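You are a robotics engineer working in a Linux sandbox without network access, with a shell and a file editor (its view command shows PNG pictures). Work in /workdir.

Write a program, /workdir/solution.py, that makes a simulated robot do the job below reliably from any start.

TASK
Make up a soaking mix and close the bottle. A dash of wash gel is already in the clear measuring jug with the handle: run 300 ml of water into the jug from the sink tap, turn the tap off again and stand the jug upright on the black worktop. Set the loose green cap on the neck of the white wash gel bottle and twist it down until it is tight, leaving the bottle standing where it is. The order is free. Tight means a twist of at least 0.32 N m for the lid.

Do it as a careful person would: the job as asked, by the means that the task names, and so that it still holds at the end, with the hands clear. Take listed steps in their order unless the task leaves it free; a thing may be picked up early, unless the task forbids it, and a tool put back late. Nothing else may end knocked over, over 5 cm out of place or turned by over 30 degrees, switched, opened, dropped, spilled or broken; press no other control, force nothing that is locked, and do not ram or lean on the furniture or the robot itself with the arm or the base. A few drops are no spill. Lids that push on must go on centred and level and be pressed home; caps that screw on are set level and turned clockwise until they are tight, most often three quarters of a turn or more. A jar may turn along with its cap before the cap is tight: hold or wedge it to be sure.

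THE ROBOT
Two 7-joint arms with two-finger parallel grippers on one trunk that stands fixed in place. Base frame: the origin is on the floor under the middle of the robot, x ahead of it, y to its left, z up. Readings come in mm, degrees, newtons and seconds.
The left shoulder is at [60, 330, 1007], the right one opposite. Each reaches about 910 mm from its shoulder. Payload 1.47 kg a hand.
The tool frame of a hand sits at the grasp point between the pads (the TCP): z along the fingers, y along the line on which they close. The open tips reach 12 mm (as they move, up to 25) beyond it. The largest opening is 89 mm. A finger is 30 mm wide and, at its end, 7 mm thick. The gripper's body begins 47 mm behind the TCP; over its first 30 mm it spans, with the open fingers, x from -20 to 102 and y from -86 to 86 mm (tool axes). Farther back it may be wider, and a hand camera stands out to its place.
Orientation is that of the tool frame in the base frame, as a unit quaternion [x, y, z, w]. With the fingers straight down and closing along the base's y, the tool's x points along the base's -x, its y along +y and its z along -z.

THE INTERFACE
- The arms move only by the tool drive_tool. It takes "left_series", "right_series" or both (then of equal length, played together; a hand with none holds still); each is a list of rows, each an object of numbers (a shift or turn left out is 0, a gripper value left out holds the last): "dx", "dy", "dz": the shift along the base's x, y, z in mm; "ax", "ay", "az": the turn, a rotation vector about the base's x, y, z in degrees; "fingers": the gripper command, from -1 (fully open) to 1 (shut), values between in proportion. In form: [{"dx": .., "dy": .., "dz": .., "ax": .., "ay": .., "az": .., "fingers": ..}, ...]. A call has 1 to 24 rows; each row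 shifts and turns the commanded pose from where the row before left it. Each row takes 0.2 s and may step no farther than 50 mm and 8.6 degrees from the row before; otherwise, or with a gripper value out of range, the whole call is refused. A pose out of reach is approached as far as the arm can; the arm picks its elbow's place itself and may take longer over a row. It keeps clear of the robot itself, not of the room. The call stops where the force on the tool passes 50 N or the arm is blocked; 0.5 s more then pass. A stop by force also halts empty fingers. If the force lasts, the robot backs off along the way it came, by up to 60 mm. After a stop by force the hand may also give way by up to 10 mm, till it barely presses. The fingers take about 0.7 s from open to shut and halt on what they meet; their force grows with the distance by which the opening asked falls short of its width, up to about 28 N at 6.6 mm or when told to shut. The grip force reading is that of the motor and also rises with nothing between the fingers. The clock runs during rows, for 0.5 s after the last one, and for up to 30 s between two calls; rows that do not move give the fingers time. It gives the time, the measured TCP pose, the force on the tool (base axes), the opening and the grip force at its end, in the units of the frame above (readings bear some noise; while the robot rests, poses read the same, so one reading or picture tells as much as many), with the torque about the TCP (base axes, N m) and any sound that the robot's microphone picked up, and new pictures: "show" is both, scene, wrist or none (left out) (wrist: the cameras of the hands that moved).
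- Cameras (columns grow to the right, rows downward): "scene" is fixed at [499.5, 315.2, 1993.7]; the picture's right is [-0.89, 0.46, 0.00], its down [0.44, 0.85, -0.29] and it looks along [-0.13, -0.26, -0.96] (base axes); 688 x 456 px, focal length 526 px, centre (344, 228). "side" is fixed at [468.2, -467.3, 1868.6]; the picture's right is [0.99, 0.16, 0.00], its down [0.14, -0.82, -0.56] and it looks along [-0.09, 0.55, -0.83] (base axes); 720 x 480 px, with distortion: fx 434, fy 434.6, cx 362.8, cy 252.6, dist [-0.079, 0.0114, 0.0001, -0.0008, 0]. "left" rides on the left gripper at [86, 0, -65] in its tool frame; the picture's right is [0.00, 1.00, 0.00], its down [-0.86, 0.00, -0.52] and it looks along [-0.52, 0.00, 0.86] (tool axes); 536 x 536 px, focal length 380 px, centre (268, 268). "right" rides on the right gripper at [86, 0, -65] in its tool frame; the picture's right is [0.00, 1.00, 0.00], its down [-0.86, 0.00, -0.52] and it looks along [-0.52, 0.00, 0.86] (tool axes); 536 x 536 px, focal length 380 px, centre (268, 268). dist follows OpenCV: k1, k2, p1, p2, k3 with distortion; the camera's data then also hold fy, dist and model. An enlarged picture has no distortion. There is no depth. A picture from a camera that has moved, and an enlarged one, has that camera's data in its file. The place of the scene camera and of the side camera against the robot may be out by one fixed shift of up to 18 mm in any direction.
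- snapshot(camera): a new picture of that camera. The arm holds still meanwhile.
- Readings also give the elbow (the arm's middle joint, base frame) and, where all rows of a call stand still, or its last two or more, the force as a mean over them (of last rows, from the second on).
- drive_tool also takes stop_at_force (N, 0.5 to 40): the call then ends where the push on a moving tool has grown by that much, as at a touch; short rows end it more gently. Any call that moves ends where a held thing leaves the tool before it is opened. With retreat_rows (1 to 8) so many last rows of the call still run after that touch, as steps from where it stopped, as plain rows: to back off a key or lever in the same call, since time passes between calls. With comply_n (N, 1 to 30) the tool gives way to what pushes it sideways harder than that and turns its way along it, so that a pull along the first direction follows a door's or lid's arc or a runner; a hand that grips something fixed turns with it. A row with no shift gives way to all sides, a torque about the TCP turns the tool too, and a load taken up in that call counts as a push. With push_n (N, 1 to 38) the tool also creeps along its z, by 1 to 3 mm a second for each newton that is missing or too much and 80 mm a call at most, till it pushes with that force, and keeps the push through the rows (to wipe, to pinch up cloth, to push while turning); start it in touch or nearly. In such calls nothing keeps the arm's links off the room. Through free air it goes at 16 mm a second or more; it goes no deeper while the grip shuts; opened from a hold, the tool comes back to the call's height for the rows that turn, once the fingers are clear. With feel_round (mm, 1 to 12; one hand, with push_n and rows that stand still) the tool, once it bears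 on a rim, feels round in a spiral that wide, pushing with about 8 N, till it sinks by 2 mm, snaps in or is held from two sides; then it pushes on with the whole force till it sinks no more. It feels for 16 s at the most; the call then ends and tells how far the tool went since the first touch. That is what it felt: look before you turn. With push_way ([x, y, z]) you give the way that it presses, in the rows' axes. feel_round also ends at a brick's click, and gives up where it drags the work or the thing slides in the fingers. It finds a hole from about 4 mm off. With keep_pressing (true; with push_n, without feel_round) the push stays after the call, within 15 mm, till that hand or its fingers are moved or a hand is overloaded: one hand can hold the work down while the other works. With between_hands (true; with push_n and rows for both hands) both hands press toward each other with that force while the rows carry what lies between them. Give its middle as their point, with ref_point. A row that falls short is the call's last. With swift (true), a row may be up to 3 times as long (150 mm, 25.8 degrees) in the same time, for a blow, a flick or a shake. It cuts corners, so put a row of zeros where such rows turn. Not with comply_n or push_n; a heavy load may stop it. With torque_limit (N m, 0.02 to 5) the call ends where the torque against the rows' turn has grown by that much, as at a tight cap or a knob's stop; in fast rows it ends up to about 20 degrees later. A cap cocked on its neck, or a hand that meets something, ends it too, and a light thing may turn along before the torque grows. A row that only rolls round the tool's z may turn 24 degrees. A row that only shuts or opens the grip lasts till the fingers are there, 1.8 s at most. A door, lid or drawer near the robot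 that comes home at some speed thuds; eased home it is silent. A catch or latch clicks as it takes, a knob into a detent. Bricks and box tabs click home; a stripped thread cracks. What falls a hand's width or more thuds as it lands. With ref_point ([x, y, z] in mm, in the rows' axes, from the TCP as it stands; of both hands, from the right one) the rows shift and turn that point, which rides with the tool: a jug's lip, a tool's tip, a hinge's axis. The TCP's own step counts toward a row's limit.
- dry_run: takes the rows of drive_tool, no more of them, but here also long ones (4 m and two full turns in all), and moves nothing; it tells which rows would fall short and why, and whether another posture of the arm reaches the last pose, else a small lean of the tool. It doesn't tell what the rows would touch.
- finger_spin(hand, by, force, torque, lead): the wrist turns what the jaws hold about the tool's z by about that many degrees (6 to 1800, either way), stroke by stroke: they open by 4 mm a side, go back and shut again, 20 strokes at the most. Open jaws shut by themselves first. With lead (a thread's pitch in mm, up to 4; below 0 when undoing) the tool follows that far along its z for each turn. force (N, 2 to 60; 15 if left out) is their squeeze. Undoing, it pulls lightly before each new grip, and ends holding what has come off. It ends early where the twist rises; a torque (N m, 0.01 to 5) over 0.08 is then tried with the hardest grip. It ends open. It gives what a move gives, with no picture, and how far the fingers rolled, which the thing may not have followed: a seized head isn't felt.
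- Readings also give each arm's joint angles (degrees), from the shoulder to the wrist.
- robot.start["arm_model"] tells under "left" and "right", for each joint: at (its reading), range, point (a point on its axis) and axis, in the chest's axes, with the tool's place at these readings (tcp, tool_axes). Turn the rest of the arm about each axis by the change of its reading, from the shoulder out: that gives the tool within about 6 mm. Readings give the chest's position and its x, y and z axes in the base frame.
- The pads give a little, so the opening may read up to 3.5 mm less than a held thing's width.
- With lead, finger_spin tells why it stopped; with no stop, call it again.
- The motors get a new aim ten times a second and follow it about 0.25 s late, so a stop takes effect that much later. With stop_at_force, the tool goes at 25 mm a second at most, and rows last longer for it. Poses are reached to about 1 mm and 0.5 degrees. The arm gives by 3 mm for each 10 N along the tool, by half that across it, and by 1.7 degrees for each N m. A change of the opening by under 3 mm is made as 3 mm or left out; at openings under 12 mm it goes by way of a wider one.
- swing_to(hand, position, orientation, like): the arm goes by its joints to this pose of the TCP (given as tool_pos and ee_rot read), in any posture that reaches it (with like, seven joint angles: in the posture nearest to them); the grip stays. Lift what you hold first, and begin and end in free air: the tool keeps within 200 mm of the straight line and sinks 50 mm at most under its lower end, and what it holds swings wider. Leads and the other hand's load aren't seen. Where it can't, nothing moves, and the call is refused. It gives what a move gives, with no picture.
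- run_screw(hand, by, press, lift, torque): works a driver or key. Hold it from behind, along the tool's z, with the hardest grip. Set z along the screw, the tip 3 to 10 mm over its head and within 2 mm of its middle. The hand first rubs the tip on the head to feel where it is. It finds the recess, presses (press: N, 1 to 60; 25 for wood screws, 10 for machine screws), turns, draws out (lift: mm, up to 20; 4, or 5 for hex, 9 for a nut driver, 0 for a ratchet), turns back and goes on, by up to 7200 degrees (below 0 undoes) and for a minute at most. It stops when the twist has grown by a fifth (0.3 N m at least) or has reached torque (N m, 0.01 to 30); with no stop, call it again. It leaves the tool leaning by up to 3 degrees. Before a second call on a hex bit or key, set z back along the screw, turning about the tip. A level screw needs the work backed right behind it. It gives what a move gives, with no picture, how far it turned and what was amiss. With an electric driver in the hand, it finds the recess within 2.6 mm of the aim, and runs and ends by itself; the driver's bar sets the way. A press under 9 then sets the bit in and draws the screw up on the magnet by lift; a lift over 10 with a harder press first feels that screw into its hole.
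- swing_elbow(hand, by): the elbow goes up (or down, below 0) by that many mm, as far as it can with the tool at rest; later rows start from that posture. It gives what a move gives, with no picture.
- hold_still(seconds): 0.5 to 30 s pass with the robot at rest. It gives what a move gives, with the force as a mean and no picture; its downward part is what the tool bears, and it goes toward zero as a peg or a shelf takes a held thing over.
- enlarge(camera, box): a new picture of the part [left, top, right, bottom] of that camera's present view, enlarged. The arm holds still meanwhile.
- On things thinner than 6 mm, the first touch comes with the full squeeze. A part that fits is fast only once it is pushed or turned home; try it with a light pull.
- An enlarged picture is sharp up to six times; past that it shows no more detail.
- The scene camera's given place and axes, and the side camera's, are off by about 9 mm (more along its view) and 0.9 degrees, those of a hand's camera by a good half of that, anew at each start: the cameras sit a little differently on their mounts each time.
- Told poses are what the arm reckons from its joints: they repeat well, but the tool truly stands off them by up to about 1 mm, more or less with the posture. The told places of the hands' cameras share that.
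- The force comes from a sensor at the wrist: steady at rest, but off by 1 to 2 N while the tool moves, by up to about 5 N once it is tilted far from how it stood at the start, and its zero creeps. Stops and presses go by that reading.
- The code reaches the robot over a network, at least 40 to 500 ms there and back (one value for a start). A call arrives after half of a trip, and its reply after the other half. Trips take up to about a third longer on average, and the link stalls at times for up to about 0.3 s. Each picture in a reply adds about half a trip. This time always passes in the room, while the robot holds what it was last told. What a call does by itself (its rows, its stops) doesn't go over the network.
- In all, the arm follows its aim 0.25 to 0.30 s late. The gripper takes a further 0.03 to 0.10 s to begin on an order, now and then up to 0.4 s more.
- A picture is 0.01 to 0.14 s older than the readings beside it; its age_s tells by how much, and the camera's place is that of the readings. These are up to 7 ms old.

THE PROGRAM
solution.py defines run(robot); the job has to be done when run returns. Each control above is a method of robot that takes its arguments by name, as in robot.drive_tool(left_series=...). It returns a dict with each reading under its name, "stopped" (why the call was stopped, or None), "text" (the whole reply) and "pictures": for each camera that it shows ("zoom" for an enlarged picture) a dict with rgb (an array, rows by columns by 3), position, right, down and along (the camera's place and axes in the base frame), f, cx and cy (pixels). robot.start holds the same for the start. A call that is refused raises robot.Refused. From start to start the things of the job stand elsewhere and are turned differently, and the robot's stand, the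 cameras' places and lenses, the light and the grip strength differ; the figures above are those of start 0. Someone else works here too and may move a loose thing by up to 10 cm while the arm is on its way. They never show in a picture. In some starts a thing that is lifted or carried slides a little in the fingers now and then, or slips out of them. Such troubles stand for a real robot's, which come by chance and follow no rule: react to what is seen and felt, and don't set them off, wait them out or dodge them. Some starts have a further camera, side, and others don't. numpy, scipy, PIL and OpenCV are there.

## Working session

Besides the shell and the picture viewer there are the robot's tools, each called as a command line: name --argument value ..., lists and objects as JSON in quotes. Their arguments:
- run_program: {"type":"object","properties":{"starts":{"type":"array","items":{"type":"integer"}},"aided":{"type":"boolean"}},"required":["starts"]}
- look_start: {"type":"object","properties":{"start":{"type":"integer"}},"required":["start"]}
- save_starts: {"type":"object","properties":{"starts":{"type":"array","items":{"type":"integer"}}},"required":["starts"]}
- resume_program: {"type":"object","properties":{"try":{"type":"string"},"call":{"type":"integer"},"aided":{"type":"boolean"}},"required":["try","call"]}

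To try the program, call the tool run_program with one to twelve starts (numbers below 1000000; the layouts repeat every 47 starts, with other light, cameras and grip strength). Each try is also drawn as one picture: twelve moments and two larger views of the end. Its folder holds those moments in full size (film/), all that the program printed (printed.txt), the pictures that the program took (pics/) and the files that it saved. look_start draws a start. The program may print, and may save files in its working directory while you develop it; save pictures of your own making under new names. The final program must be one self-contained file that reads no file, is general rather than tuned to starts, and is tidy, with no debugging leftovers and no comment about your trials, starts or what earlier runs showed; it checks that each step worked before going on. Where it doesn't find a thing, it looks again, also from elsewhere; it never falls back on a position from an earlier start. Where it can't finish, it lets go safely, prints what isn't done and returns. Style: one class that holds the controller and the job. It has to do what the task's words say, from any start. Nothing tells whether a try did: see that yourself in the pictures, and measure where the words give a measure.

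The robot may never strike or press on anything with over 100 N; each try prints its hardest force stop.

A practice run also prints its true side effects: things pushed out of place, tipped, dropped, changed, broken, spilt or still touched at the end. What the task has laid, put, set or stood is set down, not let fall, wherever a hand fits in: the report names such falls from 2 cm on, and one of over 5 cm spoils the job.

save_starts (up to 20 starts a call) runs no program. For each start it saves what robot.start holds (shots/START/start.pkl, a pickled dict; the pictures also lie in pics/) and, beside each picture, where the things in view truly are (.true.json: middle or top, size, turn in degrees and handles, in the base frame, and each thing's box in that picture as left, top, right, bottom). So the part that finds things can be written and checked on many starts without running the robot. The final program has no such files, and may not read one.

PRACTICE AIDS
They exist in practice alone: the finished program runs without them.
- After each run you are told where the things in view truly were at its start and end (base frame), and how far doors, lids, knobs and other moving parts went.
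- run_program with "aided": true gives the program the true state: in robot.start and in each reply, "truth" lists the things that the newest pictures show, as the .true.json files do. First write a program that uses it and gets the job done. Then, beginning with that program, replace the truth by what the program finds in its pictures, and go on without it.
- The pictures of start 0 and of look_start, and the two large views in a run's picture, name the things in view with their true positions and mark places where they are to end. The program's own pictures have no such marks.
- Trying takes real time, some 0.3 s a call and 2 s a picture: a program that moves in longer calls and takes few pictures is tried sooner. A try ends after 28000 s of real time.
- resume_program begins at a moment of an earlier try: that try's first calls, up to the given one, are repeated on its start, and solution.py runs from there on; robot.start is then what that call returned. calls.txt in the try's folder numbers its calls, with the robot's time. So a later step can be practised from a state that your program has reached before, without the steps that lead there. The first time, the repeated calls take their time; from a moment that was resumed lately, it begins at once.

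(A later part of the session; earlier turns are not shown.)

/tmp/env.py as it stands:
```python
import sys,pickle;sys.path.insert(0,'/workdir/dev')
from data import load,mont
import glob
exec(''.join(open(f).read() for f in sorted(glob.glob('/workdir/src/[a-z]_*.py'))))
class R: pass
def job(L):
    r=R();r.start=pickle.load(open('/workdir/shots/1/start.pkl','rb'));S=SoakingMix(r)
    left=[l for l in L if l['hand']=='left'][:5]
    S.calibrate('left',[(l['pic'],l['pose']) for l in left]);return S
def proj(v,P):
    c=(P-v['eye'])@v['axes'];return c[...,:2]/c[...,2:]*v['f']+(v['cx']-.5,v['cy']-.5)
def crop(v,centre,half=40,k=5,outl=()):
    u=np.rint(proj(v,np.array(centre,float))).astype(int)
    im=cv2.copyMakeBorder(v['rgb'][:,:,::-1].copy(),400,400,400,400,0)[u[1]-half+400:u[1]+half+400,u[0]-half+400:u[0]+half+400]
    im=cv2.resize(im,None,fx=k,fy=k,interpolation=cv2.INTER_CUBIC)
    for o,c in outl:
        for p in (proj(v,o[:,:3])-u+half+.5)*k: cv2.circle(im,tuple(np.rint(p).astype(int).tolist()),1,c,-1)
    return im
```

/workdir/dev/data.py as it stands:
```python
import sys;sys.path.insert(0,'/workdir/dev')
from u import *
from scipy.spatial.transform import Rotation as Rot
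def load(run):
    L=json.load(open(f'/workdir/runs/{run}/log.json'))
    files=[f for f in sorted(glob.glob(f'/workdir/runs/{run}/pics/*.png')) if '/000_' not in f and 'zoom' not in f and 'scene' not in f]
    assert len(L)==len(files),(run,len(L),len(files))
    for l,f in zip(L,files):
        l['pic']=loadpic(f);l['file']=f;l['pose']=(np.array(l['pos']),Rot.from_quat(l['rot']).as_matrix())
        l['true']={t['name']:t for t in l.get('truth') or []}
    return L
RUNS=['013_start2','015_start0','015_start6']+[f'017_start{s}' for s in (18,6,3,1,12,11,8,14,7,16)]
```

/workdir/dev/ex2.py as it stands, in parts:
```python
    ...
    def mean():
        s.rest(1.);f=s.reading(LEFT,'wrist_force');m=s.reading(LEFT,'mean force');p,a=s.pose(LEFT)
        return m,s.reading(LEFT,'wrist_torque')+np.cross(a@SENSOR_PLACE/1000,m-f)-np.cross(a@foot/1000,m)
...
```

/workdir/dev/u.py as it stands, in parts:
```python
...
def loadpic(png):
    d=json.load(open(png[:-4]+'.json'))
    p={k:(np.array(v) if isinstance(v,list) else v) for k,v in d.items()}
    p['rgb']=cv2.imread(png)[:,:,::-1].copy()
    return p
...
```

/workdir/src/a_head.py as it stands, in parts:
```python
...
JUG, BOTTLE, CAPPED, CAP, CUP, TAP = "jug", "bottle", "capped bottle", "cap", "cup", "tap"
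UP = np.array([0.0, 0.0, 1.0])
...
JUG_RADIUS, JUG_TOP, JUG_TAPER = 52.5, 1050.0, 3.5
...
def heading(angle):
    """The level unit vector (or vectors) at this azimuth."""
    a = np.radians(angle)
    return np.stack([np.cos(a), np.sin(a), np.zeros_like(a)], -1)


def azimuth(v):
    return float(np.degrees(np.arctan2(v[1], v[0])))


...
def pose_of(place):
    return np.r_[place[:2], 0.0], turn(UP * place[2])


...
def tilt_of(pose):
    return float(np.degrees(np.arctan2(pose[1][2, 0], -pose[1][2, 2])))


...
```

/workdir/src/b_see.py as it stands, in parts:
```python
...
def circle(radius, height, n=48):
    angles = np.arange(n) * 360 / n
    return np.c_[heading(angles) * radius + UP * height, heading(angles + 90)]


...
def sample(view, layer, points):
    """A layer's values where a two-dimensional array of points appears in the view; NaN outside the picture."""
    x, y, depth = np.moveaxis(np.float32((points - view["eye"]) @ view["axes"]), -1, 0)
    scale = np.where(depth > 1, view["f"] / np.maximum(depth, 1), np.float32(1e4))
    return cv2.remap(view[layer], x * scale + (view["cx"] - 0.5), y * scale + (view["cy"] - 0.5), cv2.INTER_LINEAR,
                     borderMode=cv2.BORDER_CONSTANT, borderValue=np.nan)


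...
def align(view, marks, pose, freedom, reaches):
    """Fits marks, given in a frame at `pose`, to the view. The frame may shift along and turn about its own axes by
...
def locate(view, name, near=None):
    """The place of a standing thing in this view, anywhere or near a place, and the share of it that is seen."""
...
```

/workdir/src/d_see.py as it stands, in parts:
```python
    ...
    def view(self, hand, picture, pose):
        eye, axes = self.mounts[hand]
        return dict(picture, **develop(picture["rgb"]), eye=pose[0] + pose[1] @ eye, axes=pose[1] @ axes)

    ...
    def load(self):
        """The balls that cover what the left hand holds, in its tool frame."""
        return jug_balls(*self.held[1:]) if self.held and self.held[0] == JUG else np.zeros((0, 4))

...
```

View /tmp/m.png

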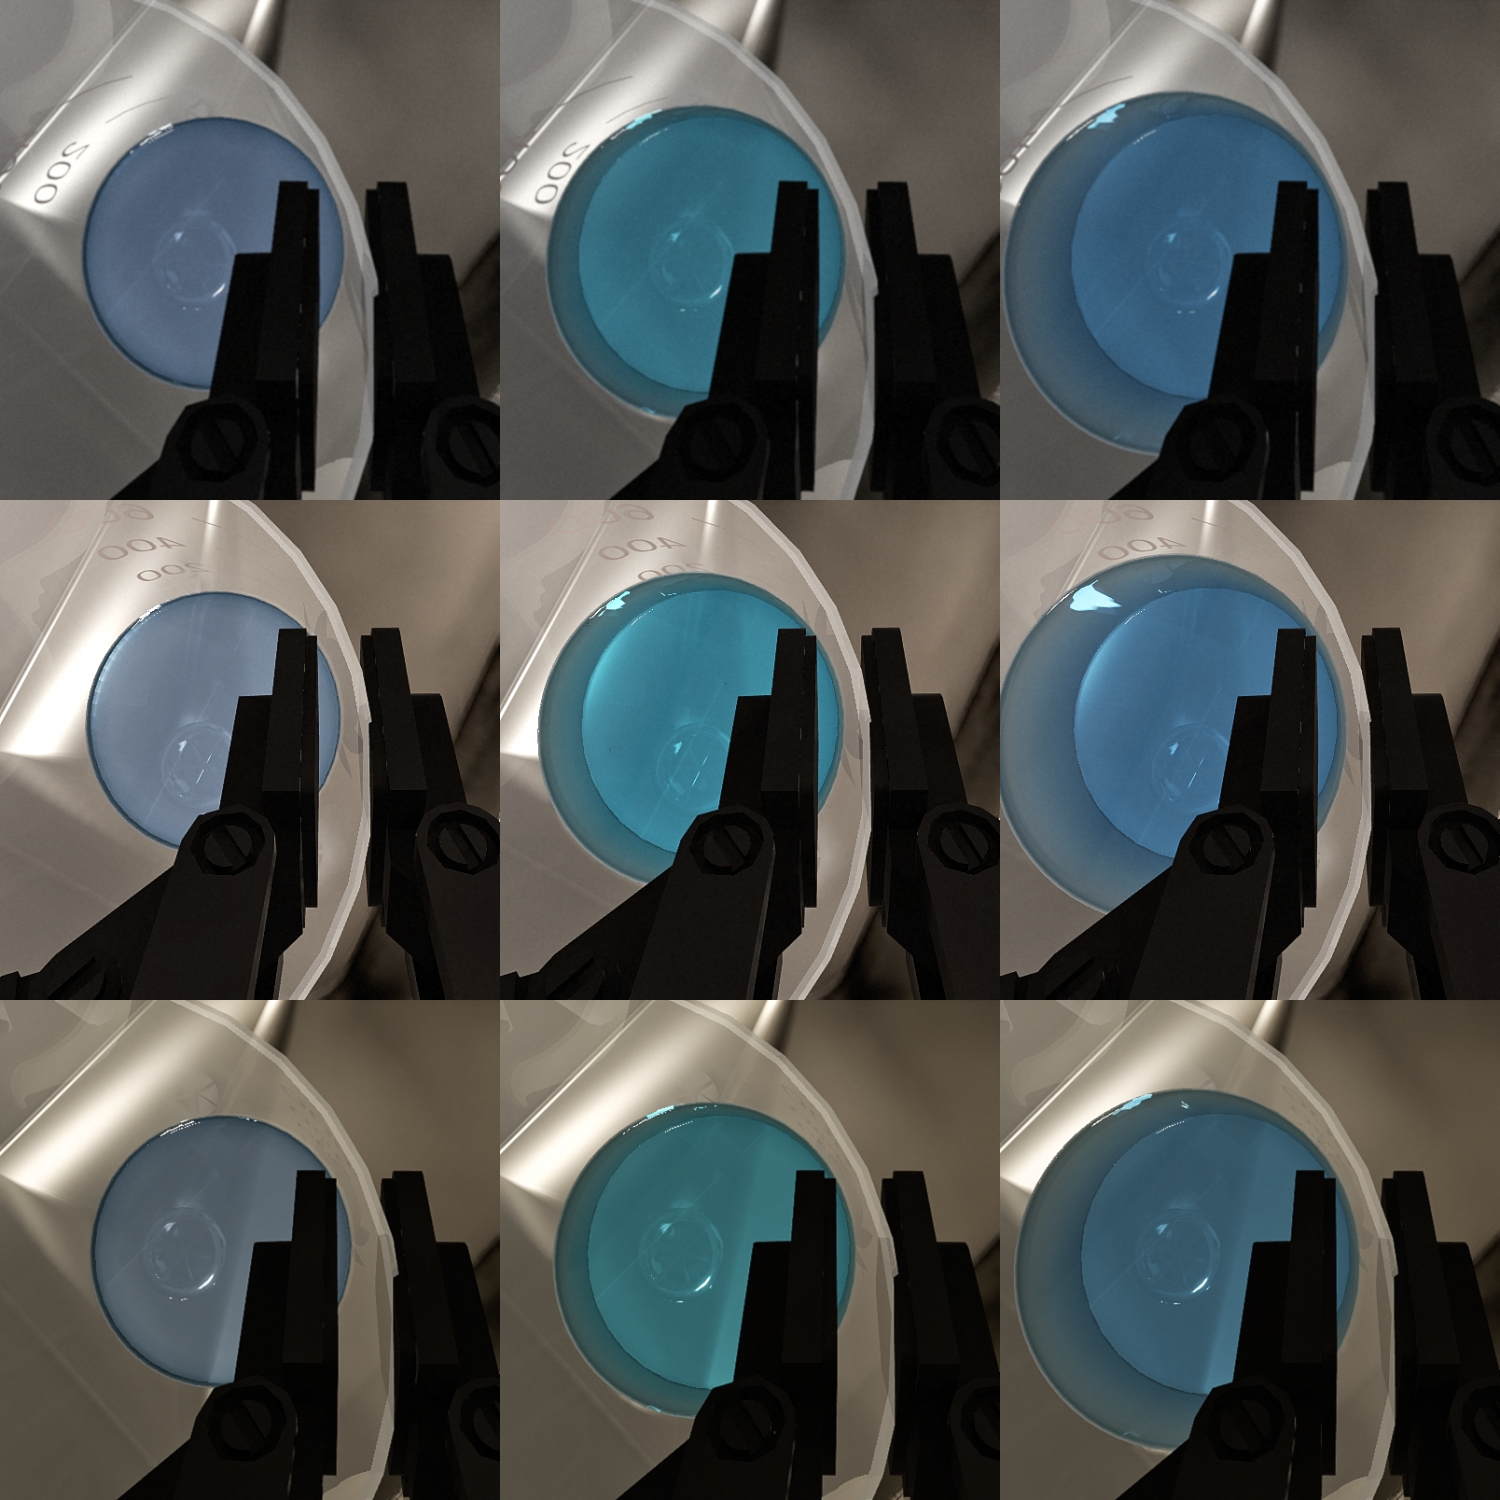

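```bash
cd /workdir && for r in 027_start4 027_start9; do echo == $r; grep -E "SHOT|weigh|mean" runs/$r/log.txt | sed -e 's/, /,/g' | awk '/weigh/{w=$2" "$3" "$4" "$5" "$6;next}{print w,$0;w=""}' | sed 's/  */ /g' | cut -d' ' -f1-4 | tr '\n' ';' ; echo; done; python3 - <<'E'
import cv2,glob,numpy as np
rows=[]
for r in ('027_start0','027_start4','027_start9'):
    z=sorted(glob.glob(f'runs/{r}/pics/*_zoom.png'))
    rows.append(np.hstack([cv2.resize(cv2.imread(p),(500,500),interpolation=cv2.INTER_AREA) for p in z[3:]]))
cv2.imwrite('/tmp/m.png',np.vstack(rows))
E
```

```text
== 027_start4
 SHOT empty 0.0;73.4 -11.2 mean [-1.96,0.78,-0.36];74.6 -4.1 mean [-1.97,0.77,-0.43];75.7 6.1 mean [-1.97,0.76,-0.53];76.9 12.2 mean [-1.98,0.76,-0.59];78.9 27.5 mean [-1.98,0.76,-0.74];80.1 36.7 mean [-1.99,0.78,-0.83];81.3 51.0 mean [-2.01,0.78,-0.97];82.4 63.2 mean [-2.02,0.78,-1.09];83.6 73.4 mean [-2.02,0.78,-1.19];84.7 86.6 mean [-2.02,0.77,-1.32];85.9 99.9 mean [-2.01,0.76,-1.45];87.1 113.1 mean [-2.0,0.76,-1.58];88.2 127.4 mean [-1.98,0.76,-1.72];95.5 116.2 mean [-2.12,0.73,-1.61];98.2 117.2 mean [-2.16,0.72,-1.62];105.3 124.4 mean [-2.12,0.55,-1.69];106.5 125.4 mean [-2.12,0.55,-1.7];107.7 131.5 mean [-2.13,0.55,-1.76];108.8 136.6 mean [-2.11,0.55,-1.81];110.0 139.7 mean [-2.09,0.53,-1.84];117.8 147.8 mean [-2.2,0.44,-1.92];120.5 147.8 mean [-2.19,0.43,-1.92]; SHOT full 147.80835881753313;133.9 150.9 mean [-2.05,0.5,-2.11];135.1 160.0 mean [-2.04,0.52,-2.2];136.2 169.2 mean [-2.03,0.5,-2.29];137.4 177.4 mean [-2.05,0.49,-2.37];138.6 186.5 mean [-2.05,0.49,-2.46];139.7 194.7 mean [-2.06,0.47,-2.54];140.9 203.9 mean [-2.07,0.48,-2.63];142.1 212.0 mean [-2.07,0.48,-2.71];143.2 221.2 mean [-2.06,0.48,-2.8];144.4 229.4 mean [-2.06,0.49,-2.88];145.6 237.5 mean [-2.07,0.49,-2.96];146.7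 244.6 mean [-2.05,0.5,-3.03];147.9 253.8 mean [-2.04,0.53,-3.12];149.0 261.0 mean [-2.03,0.54,-3.19];150.2 270.1 mean [-2.04,0.5,-3.28];151.4 278.3 mean [-2.06,0.5,-3.36];152.5 288.5 mean [-2.04,0.49,-3.46];159.9 295.6 mean [-2.13,0.63,-3.53];162.6 296.6 mean [-2.1,0.63,-3.54]; SHOT full 296.6360856269113;167.0 361.9 mean [-2.1,0.65,-3.55];169.6 364.9 mean [-2.12,0.66,-3.58];172.3 361.9 mean [-2.11,0.65,-3.55];175.0 362.9 mean [-2.13,0.65,-3.56];177.7 362.9 mean [-2.11,0.63,-3.56];180.3 362.9 mean [-2.12,0.65,-3.56];
== 027_start9
 SHOT empty 0.0;70.5 7.1 mean [-1.2,-0.61,-1.27];71.6 20.4 mean [-1.19,-0.61,-1.4];72.7 25.5 mean [-1.2,-0.58,-1.45];73.8 35.7 mean [-1.2,-0.57,-1.55];74.8 46.9 mean [-1.23,-0.57,-1.66];75.9 55.0 mean [-1.22,-0.56,-1.74];77.0 65.2 mean [-1.24,-0.54,-1.84];78.1 77.5 mean [-1.23,-0.53,-1.96];79.2 84.6 mean [-1.21,-0.55,-2.03];80.3 91.7 mean [-1.22,-0.54,-2.1];81.4 101.9 mean [-1.23,-0.56,-2.2];82.5 110.1 mean [-1.23,-0.55,-2.28];83.6 117.2 mean [-1.21,-0.54,-2.35];84.7 127.4 mean [-1.22,-0.57,-2.45];92.5 141.7 mean [-1.14,-0.54,-2.59];95.1 139.7 mean [-1.14,-0.55,-2.57];101.8 147.8 mean [-1.2,-0.57,-2.65];102.9 150.9 mean [-1.19,-0.59,-2.68];109.1 160.0 mean [-1.19,-0.46,-2.77];111.7 162.1 mean [-1.19,-0.47,-2.79]; SHOT full 162.07951070336392;122.7 165.1 mean [-1.18,-0.4,-2.89];123.7 173.3 mean [-1.19,-0.42,-2.97];124.8 184.5 mean [-1.19,-0.4,-3.08];125.9 194.7 mean [-1.2,-0.41,-3.18];127.0 201.8 mean [-1.17,-0.39,-3.25];128.1 213.0 mean [-1.2,-0.37,-3.36];129.2 222.2 mean [-1.2,-0.39,-3.45];130.3 234.5 mean [-1.18,-0.37,-3.57];131.4 241.6 mean [-1.19,-0.37,-3.64];132.5 249.7 mean [-1.19,-0.37,-3.72];133.6 259.9 mean [-1.18,-0.37,-3.82];134.7 266.1 mean [-1.16,-0.34,-3.88];135.8 275.2 mean [-1.16,-0.35,-3.97];136.9 286.4 mean [-1.16,-0.35,-4.08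];143.8 296.6 mean [-1.17,-0.37,-4.18];146.4 295.6 mean [-1.16,-0.36,-4.17]; SHOT full 295.61671763506627;150.4 421.0 mean [-1.15,-0.36,-4.13];153.0 422.0 mean [-1.17,-0.35,-4.14];155.6 425.1 mean [-1.16,-0.36,-4.17];158.1 425.1 mean [-1.16,-0.33,-4.17];160.7 428.1 mean [-1.17,-0.31,-4.2];163.3 426.1 mean [-1.19,-0.29,-4.18];
```

View /tmp/m.png

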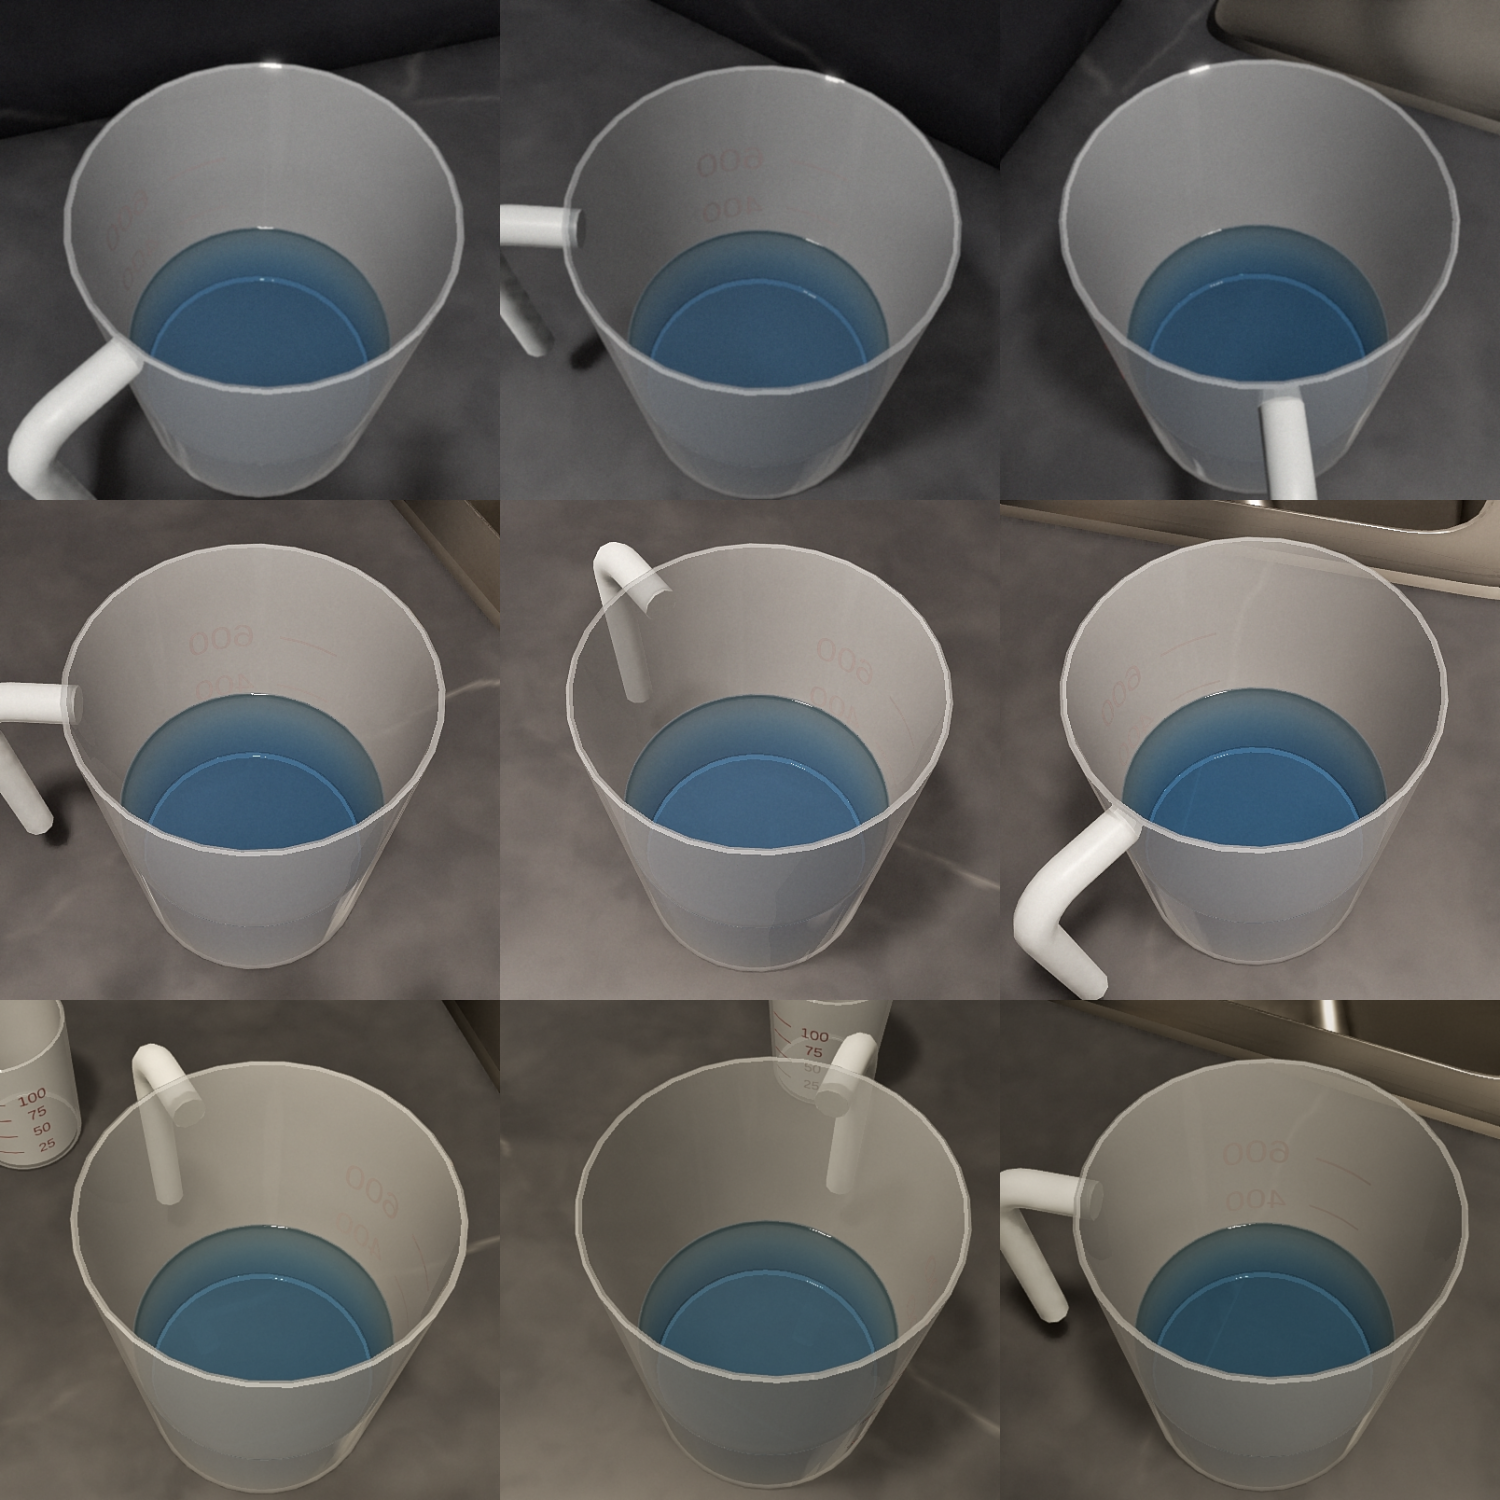

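```bash
cd /workdir && cat dev/u.py && cat > /tmp/z.py <<'E'
exec(open('/tmp/env.py').read())
from u import loadpic
def zooms(run):
    L=load(run);S=job(L);out=[]
    for i,l in enumerate(L):
        n=int(l['file'].split('/')[-1][:3]);f=f'/workdir/runs/{run}/pics/{n+1:03d}_zoom.png'
        if glob.glob(f):
            out.append((S.view('left',l['pic'],l['pose']),S.view('left',loadpic(f),l['pose']),l))
    return L,S,out
def unroll(v,c,az,hs,R0=51.0,T=.0611):
    P=np.r_[c[:2],0]+heading(az)[None]*(R0-T*(1050-hs))[:,None,None]+UP*hs[:,None,None]
    v=dict(v);im=[]
    for k in (2,1,0):
        v['t']=np.float32(v['rgb'][...,k]);im.append(sample(v,'t',P))
    return np.nan_to_num(np.stack(im,-1))
E
python3 - <<'E'
exec(open('/tmp/z.py').read())
rows=[]
for run,k in (('027_start0',4),('027_start4',3),('027_start4',5),('027_start9',5)):
    L,S,Z=zooms(run);v,z,l=Z[k]
    t=[t for n,t in l['true'].items() if 'jug' in n][0];print({k:t[k] for k in t if k!='box'})
    p,sh=locate(v,JUG);print(p,sh)
    (c,ax),sh=align(z,[(circle(JUG_RADIUS+1,JUG_TOP-1,96),'grey',bright_line)],pose_of(p),(3,3,3,0,0,0),(8,5,3));print(c,sh)
    a0=azimuth(np.r_[p[:2],0]-v['eye'])
    hs=np.arange(1055,915,-.25)
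    im=unroll(z,c,a0+np.arange(80,-80,-.25),hs+c[2],52)
    im=np.clip((im-im[150:400].mean())*3+140,0,255).astype(np.uint8)
    for h in range(920,1051,10):
        y=int((1055-h)*4);cv2.line(im,(0,y),(20,y),(0,0,255));cv2.line(im,(620,y),(640,y),(0,0,255));cv2.putText(im,str(h),(22,y+4),0,.4,(0,0,255))
    rows.append(im)
cv2.imwrite('/tmp/m.png',np.vstack([np.hstack(rows[:2]),np.hstack(rows[2:])]))
E
```

```text
import pickle,json,glob,numpy as np,cv2,sys,os
def mont(ims,cols):
    h=max(i.shape[0] for i in ims);w=max(i.shape[1] for i in ims)
    rows=(len(ims)+cols-1)//cols
    M=np.zeros((rows*h,cols*w,3),np.uint8)
    for k,i in enumerate(ims): M[k//cols*h:k//cols*h+i.shape[0],k%cols*w:k%cols*w+i.shape[1]]=i
    return M
def loadpic(png):
    d=json.load(open(png[:-4]+'.json'))
    p={k:(np.array(v) if isinstance(v,list) else v) for k,v in d.items()}
    p['rgb']=cv2.imread(png)[:,:,::-1].copy()
    return p
if __name__=='__main__':
    out=sys.argv[1];cols=int(sys.argv[2]);ims=[]
    for f in sys.argv[3:]:
        im=cv2.imread(f); cv2.putText(im,os.path.basename(f)[:-4],(5,18),0,0.6,(0,255,255),1); ims.append(im)
    cv2.imwrite(out,mont(ims,cols))
{'name': 'measuring jug', 'centre': [715.0, 152.0, 985.0], 'size': [151.0, 107.0, 130.0], 'yaw': 120.0, 'tilt': 0, 'foot_top_z': [920.0, 1050.0]}
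[725.70115888 134.94700208   0.        ] 0.83624625
[724.75446312 134.33495551   1.99128053] 0.84946305
{'name': 'measuring jug', 'centre': [592.0, 99.0, 985.0], 'size': [151.0, 107.0, 130.0], 'yaw': 61.0, 'tilt': 0, 'foot_top_z': [920.0, 1050.0]}
[581.61150822  81.72769765   0.        ] 0.893182
[581.15114027  81.96331999   0.71847388] 0.72333366
{'name': 'measuring jug', 'centre': [592.0, 99.0, 985.0], 'size': [151.0, 107.0, 130.0], 'yaw': 61.0, 'tilt': 0, 'foot_top_z': [920.0, 1050.0]}
[582.74375074  81.93585042   0.        ] 0.9097356
[582.3151662   83.26775891   2.13337792] 0.71687454
{'name': 'measuring jug', 'centre': [552.0, 184.0, 985.0], 'size': [151.0, 107.0, 130.0], 'yaw': 11.0, 'tilt': 0, 'foot_top_z': [920.0, 1050.0]}
[531.50681853 180.5431278    0.        ] 0.8905968
[531.22453106 181.30463755   1.24636308] 0.76399106
```

View /tmp/m.png

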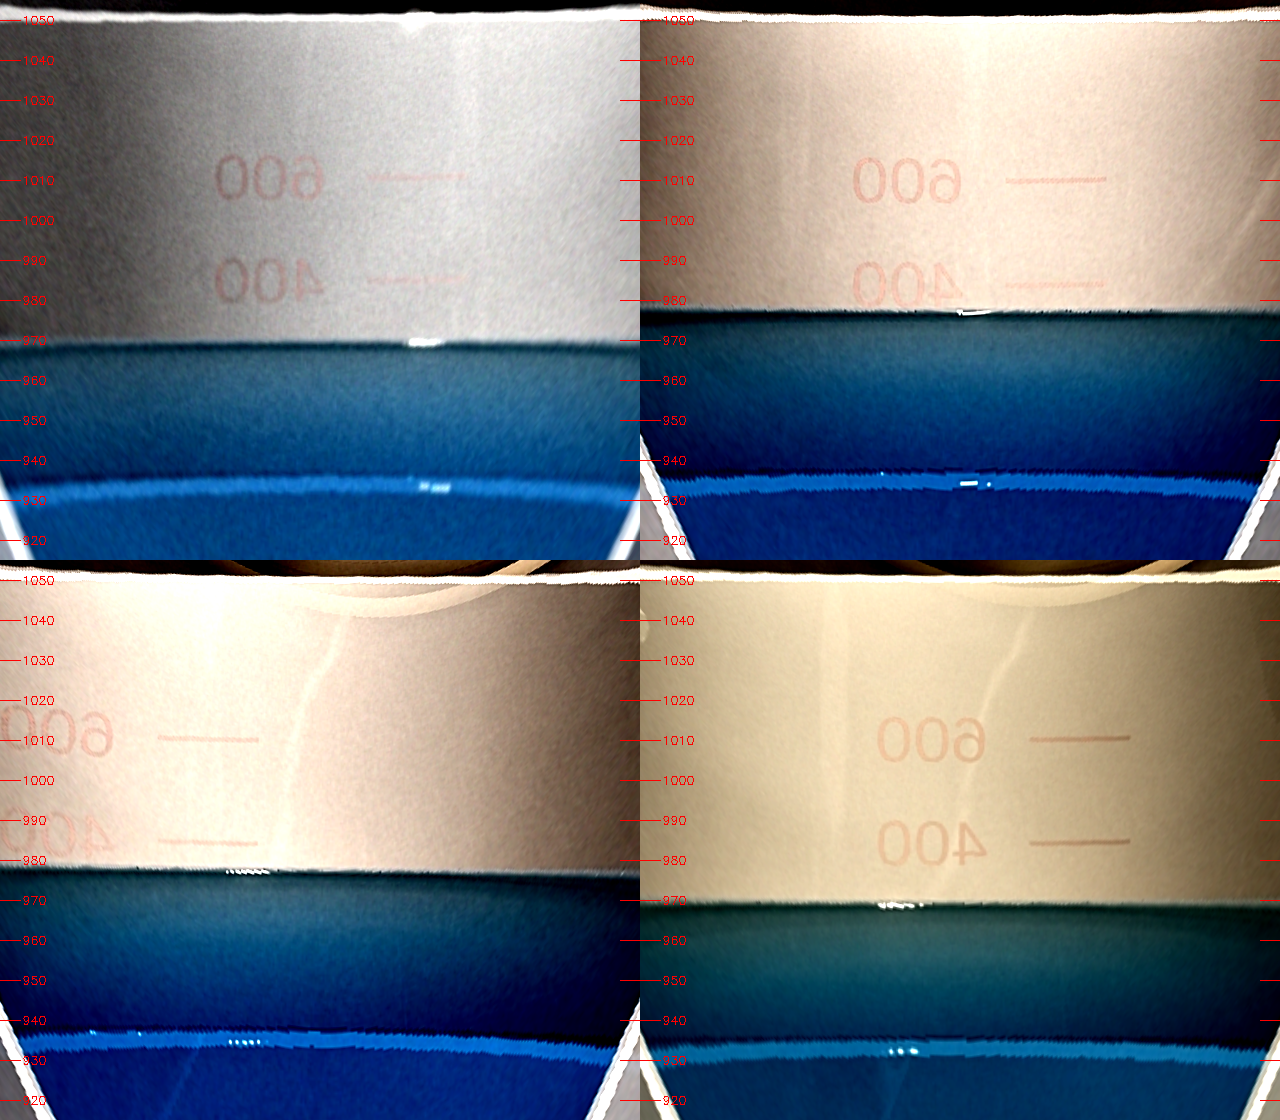

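```bash
cd /workdir && cat >> /tmp/z.py <<'E'
def blue(v):
    rgb=cv2.GaussianBlur(np.float32(v['rgb']),(0,0),.6);g=rgb.mean(2)
    r,gr,b=np.moveaxis(rgb/np.median((rgb+1)/(g[...,None]+1),(0,1)),2,0);v['blue']=b-r;v['red']=r
def heldpose(l,way=None):
    # nominal pose of jug frame (origin at floor level 920 -> z) from hand pose
    p,a=l['pose'];t=tilt_of(l['pose']);f=azimuth(a[:,0]);w=-90 if (a[2,1]>0) else 90
    c=p+heading(f)*2-heading(f+w)*(JUG_RADIUS-3)+UP*10
    return c,f,w
E
python3 - <<'E'
exec(open('/tmp/z.py').read())
rows=[]
for run in ('027_start0','027_start4','027_start9'):
    L,S,Z=zooms(run)
    for v,z,l in Z[:3]:
        c,f,w=heldpose(l);print(run,c,f,w,tilt_of(l['pose']),v['eye']-c)
        blue(v);hs=np.arange(1000,905,-.5);az=f+np.arange(0,360,.75)
        P=np.r_[c[:2],0]+heading(az)[None]*(52-.061*(1050-hs))[:,None,None]+UP*(hs-1050+c[2])[:,None,None]
        ims=[np.nan_to_num(sample(v,k,P)) for k in('grey','blue','red')]
        im=np.hstack([ims[0]*1.6,ims[1]*3+60,ims[2]*1.6]);im=cv2.cvtColor(np.clip(im,0,255).astype(np.uint8),8)
        for h in range(910,1000,10):
            y=int((1000-h)*2);cv2.line(im,(0,y),(10,y),(0,0,255));cv2.putText(im,str(h),(12,y+4),0,.35,(0,0,255))
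        rows.append(im)
cv2.imwrite('/tmp/m.png',np.vstack(rows))
E
```

```text
027_start0 [ 434.08966056 -298.23593648 1082.6       ] -54.26111906011214 90 40.04029040166675 [51.84412135  7.08624988 92.8203938 ]
027_start0 [ 434.19388986 -298.36862555 1082.2       ] -54.06597370128813 90 40.00806393430942 [52.0425252   7.38302398 92.81946557]
027_start0 [ 434.32896663 -298.41307156 1081.7       ] -54.00048998684792 90 39.97403964353806 [52.09261883  7.41311039 92.80529475]
027_start4 [ 523.42940366 -331.83406864 1081.8       ] -65.90511044266492 90 40.210409173666164 [48.22494815  4.21379233 98.81181953]
027_start4 [ 523.70257615 -332.38080792 1081.        ] -65.71546971936041 90 40.1966712684029 [48.47944262  4.49417044 98.82152324]
027_start4 [ 523.53066314 -332.63681214 1080.7       ] -65.6430090035659 90 40.15981704870576 [48.71673818  4.6106243  98.82080899]
027_start9 [ 485.9442809  -259.77403597 1082.1       ] -49.016377974874935 90 40.11935659612232 [52.87997048 15.19238793 93.93686062]
027_start9 [ 486.28598485 -260.21824089 1081.8       ] -48.94609174808548 90 40.061181544545384 [53.07908917 15.32194576 93.91298538]
027_start9 [ 486.38811132 -260.1260348  1081.5       ] -48.774355795137815 90 40.12066311126674 [53.0984466  15.69432723 93.94022857]
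```

View /tmp/m.png

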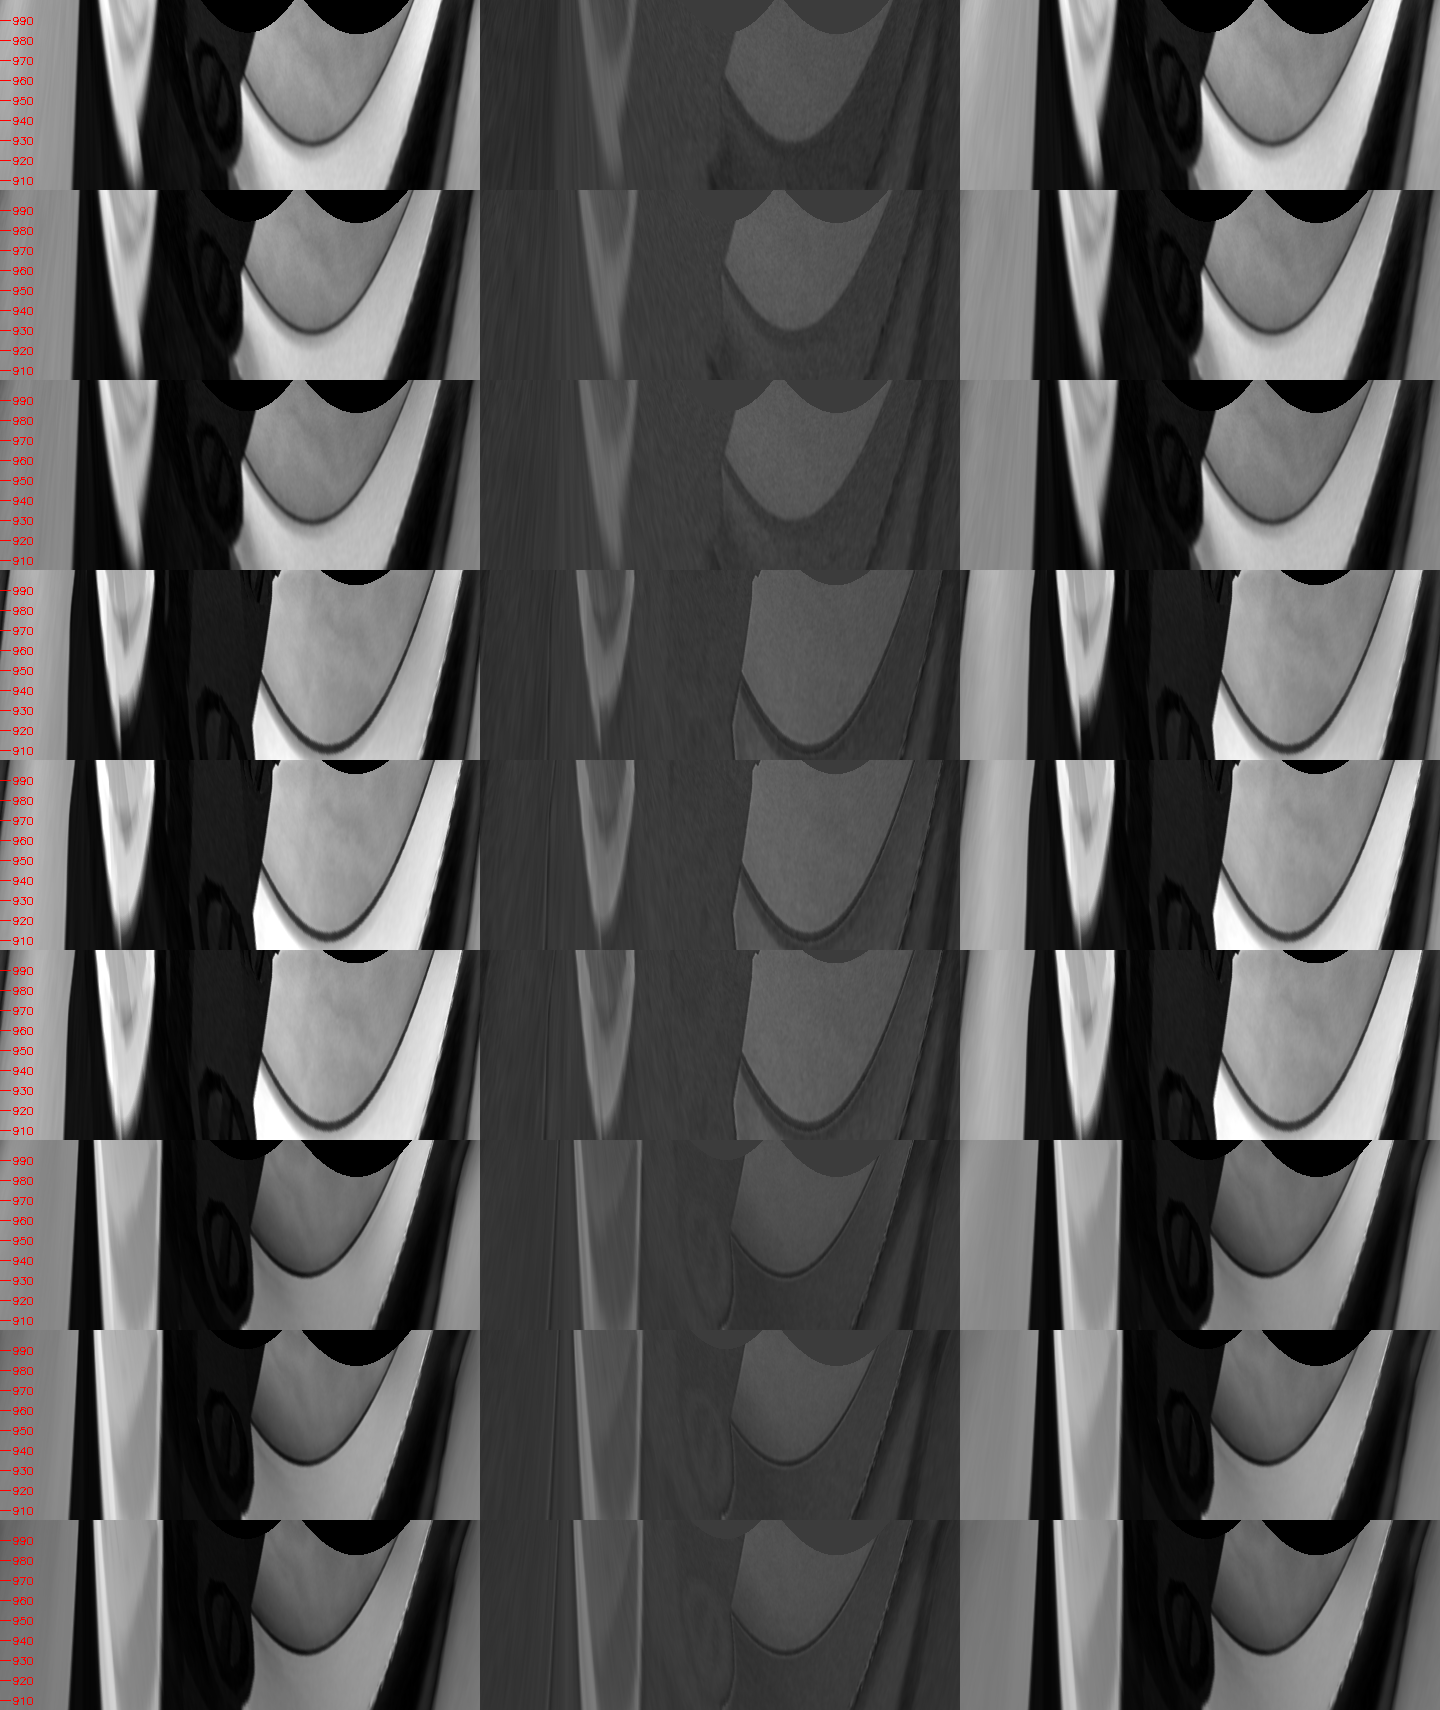

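```bash
cd /workdir && sed -i 's/w=-90 if (a\[2,1\]>0) else 90/w=90 if (a[2,1]>0) else -90/' /tmp/z.py && python3 - <<'E'
exec(open('/tmp/z.py').read())
rows=[]
for run in ('027_start0','027_start4','027_start9'):
    L,S,Z=zooms(run)
    for v,z,l in Z[:3]:
        c,f,w=heldpose(l)
        blue(v);hs=np.arange(1000,905,-.5);az=f+np.arange(-90,270,.75)
        P=np.r_[c[:2],0]+heading(az)[None]*(52-.061*(1050-hs))[:,None,None]+UP*(hs-1050+c[2])[:,None,None]
        ims=[np.nan_to_num(sample(v,k,P)) for k in('grey','blue','red')]
        im=np.hstack([ims[0]*1.6,ims[1]*3+60,ims[2]*1.6]);im=cv2.cvtColor(np.clip(im,0,255).astype(np.uint8),8)
        for h in range(910,1000,10):
            y=int((1000-h)*2);cv2.line(im,(0,y),(10,y),(0,0,255));cv2.putText(im,str(h),(12,y+4),0,.35,(0,0,255))
        rows.append(im)
cv2.imwrite('/tmp/m.png',np.vstack(rows))
E
```

```text
(no output)
```

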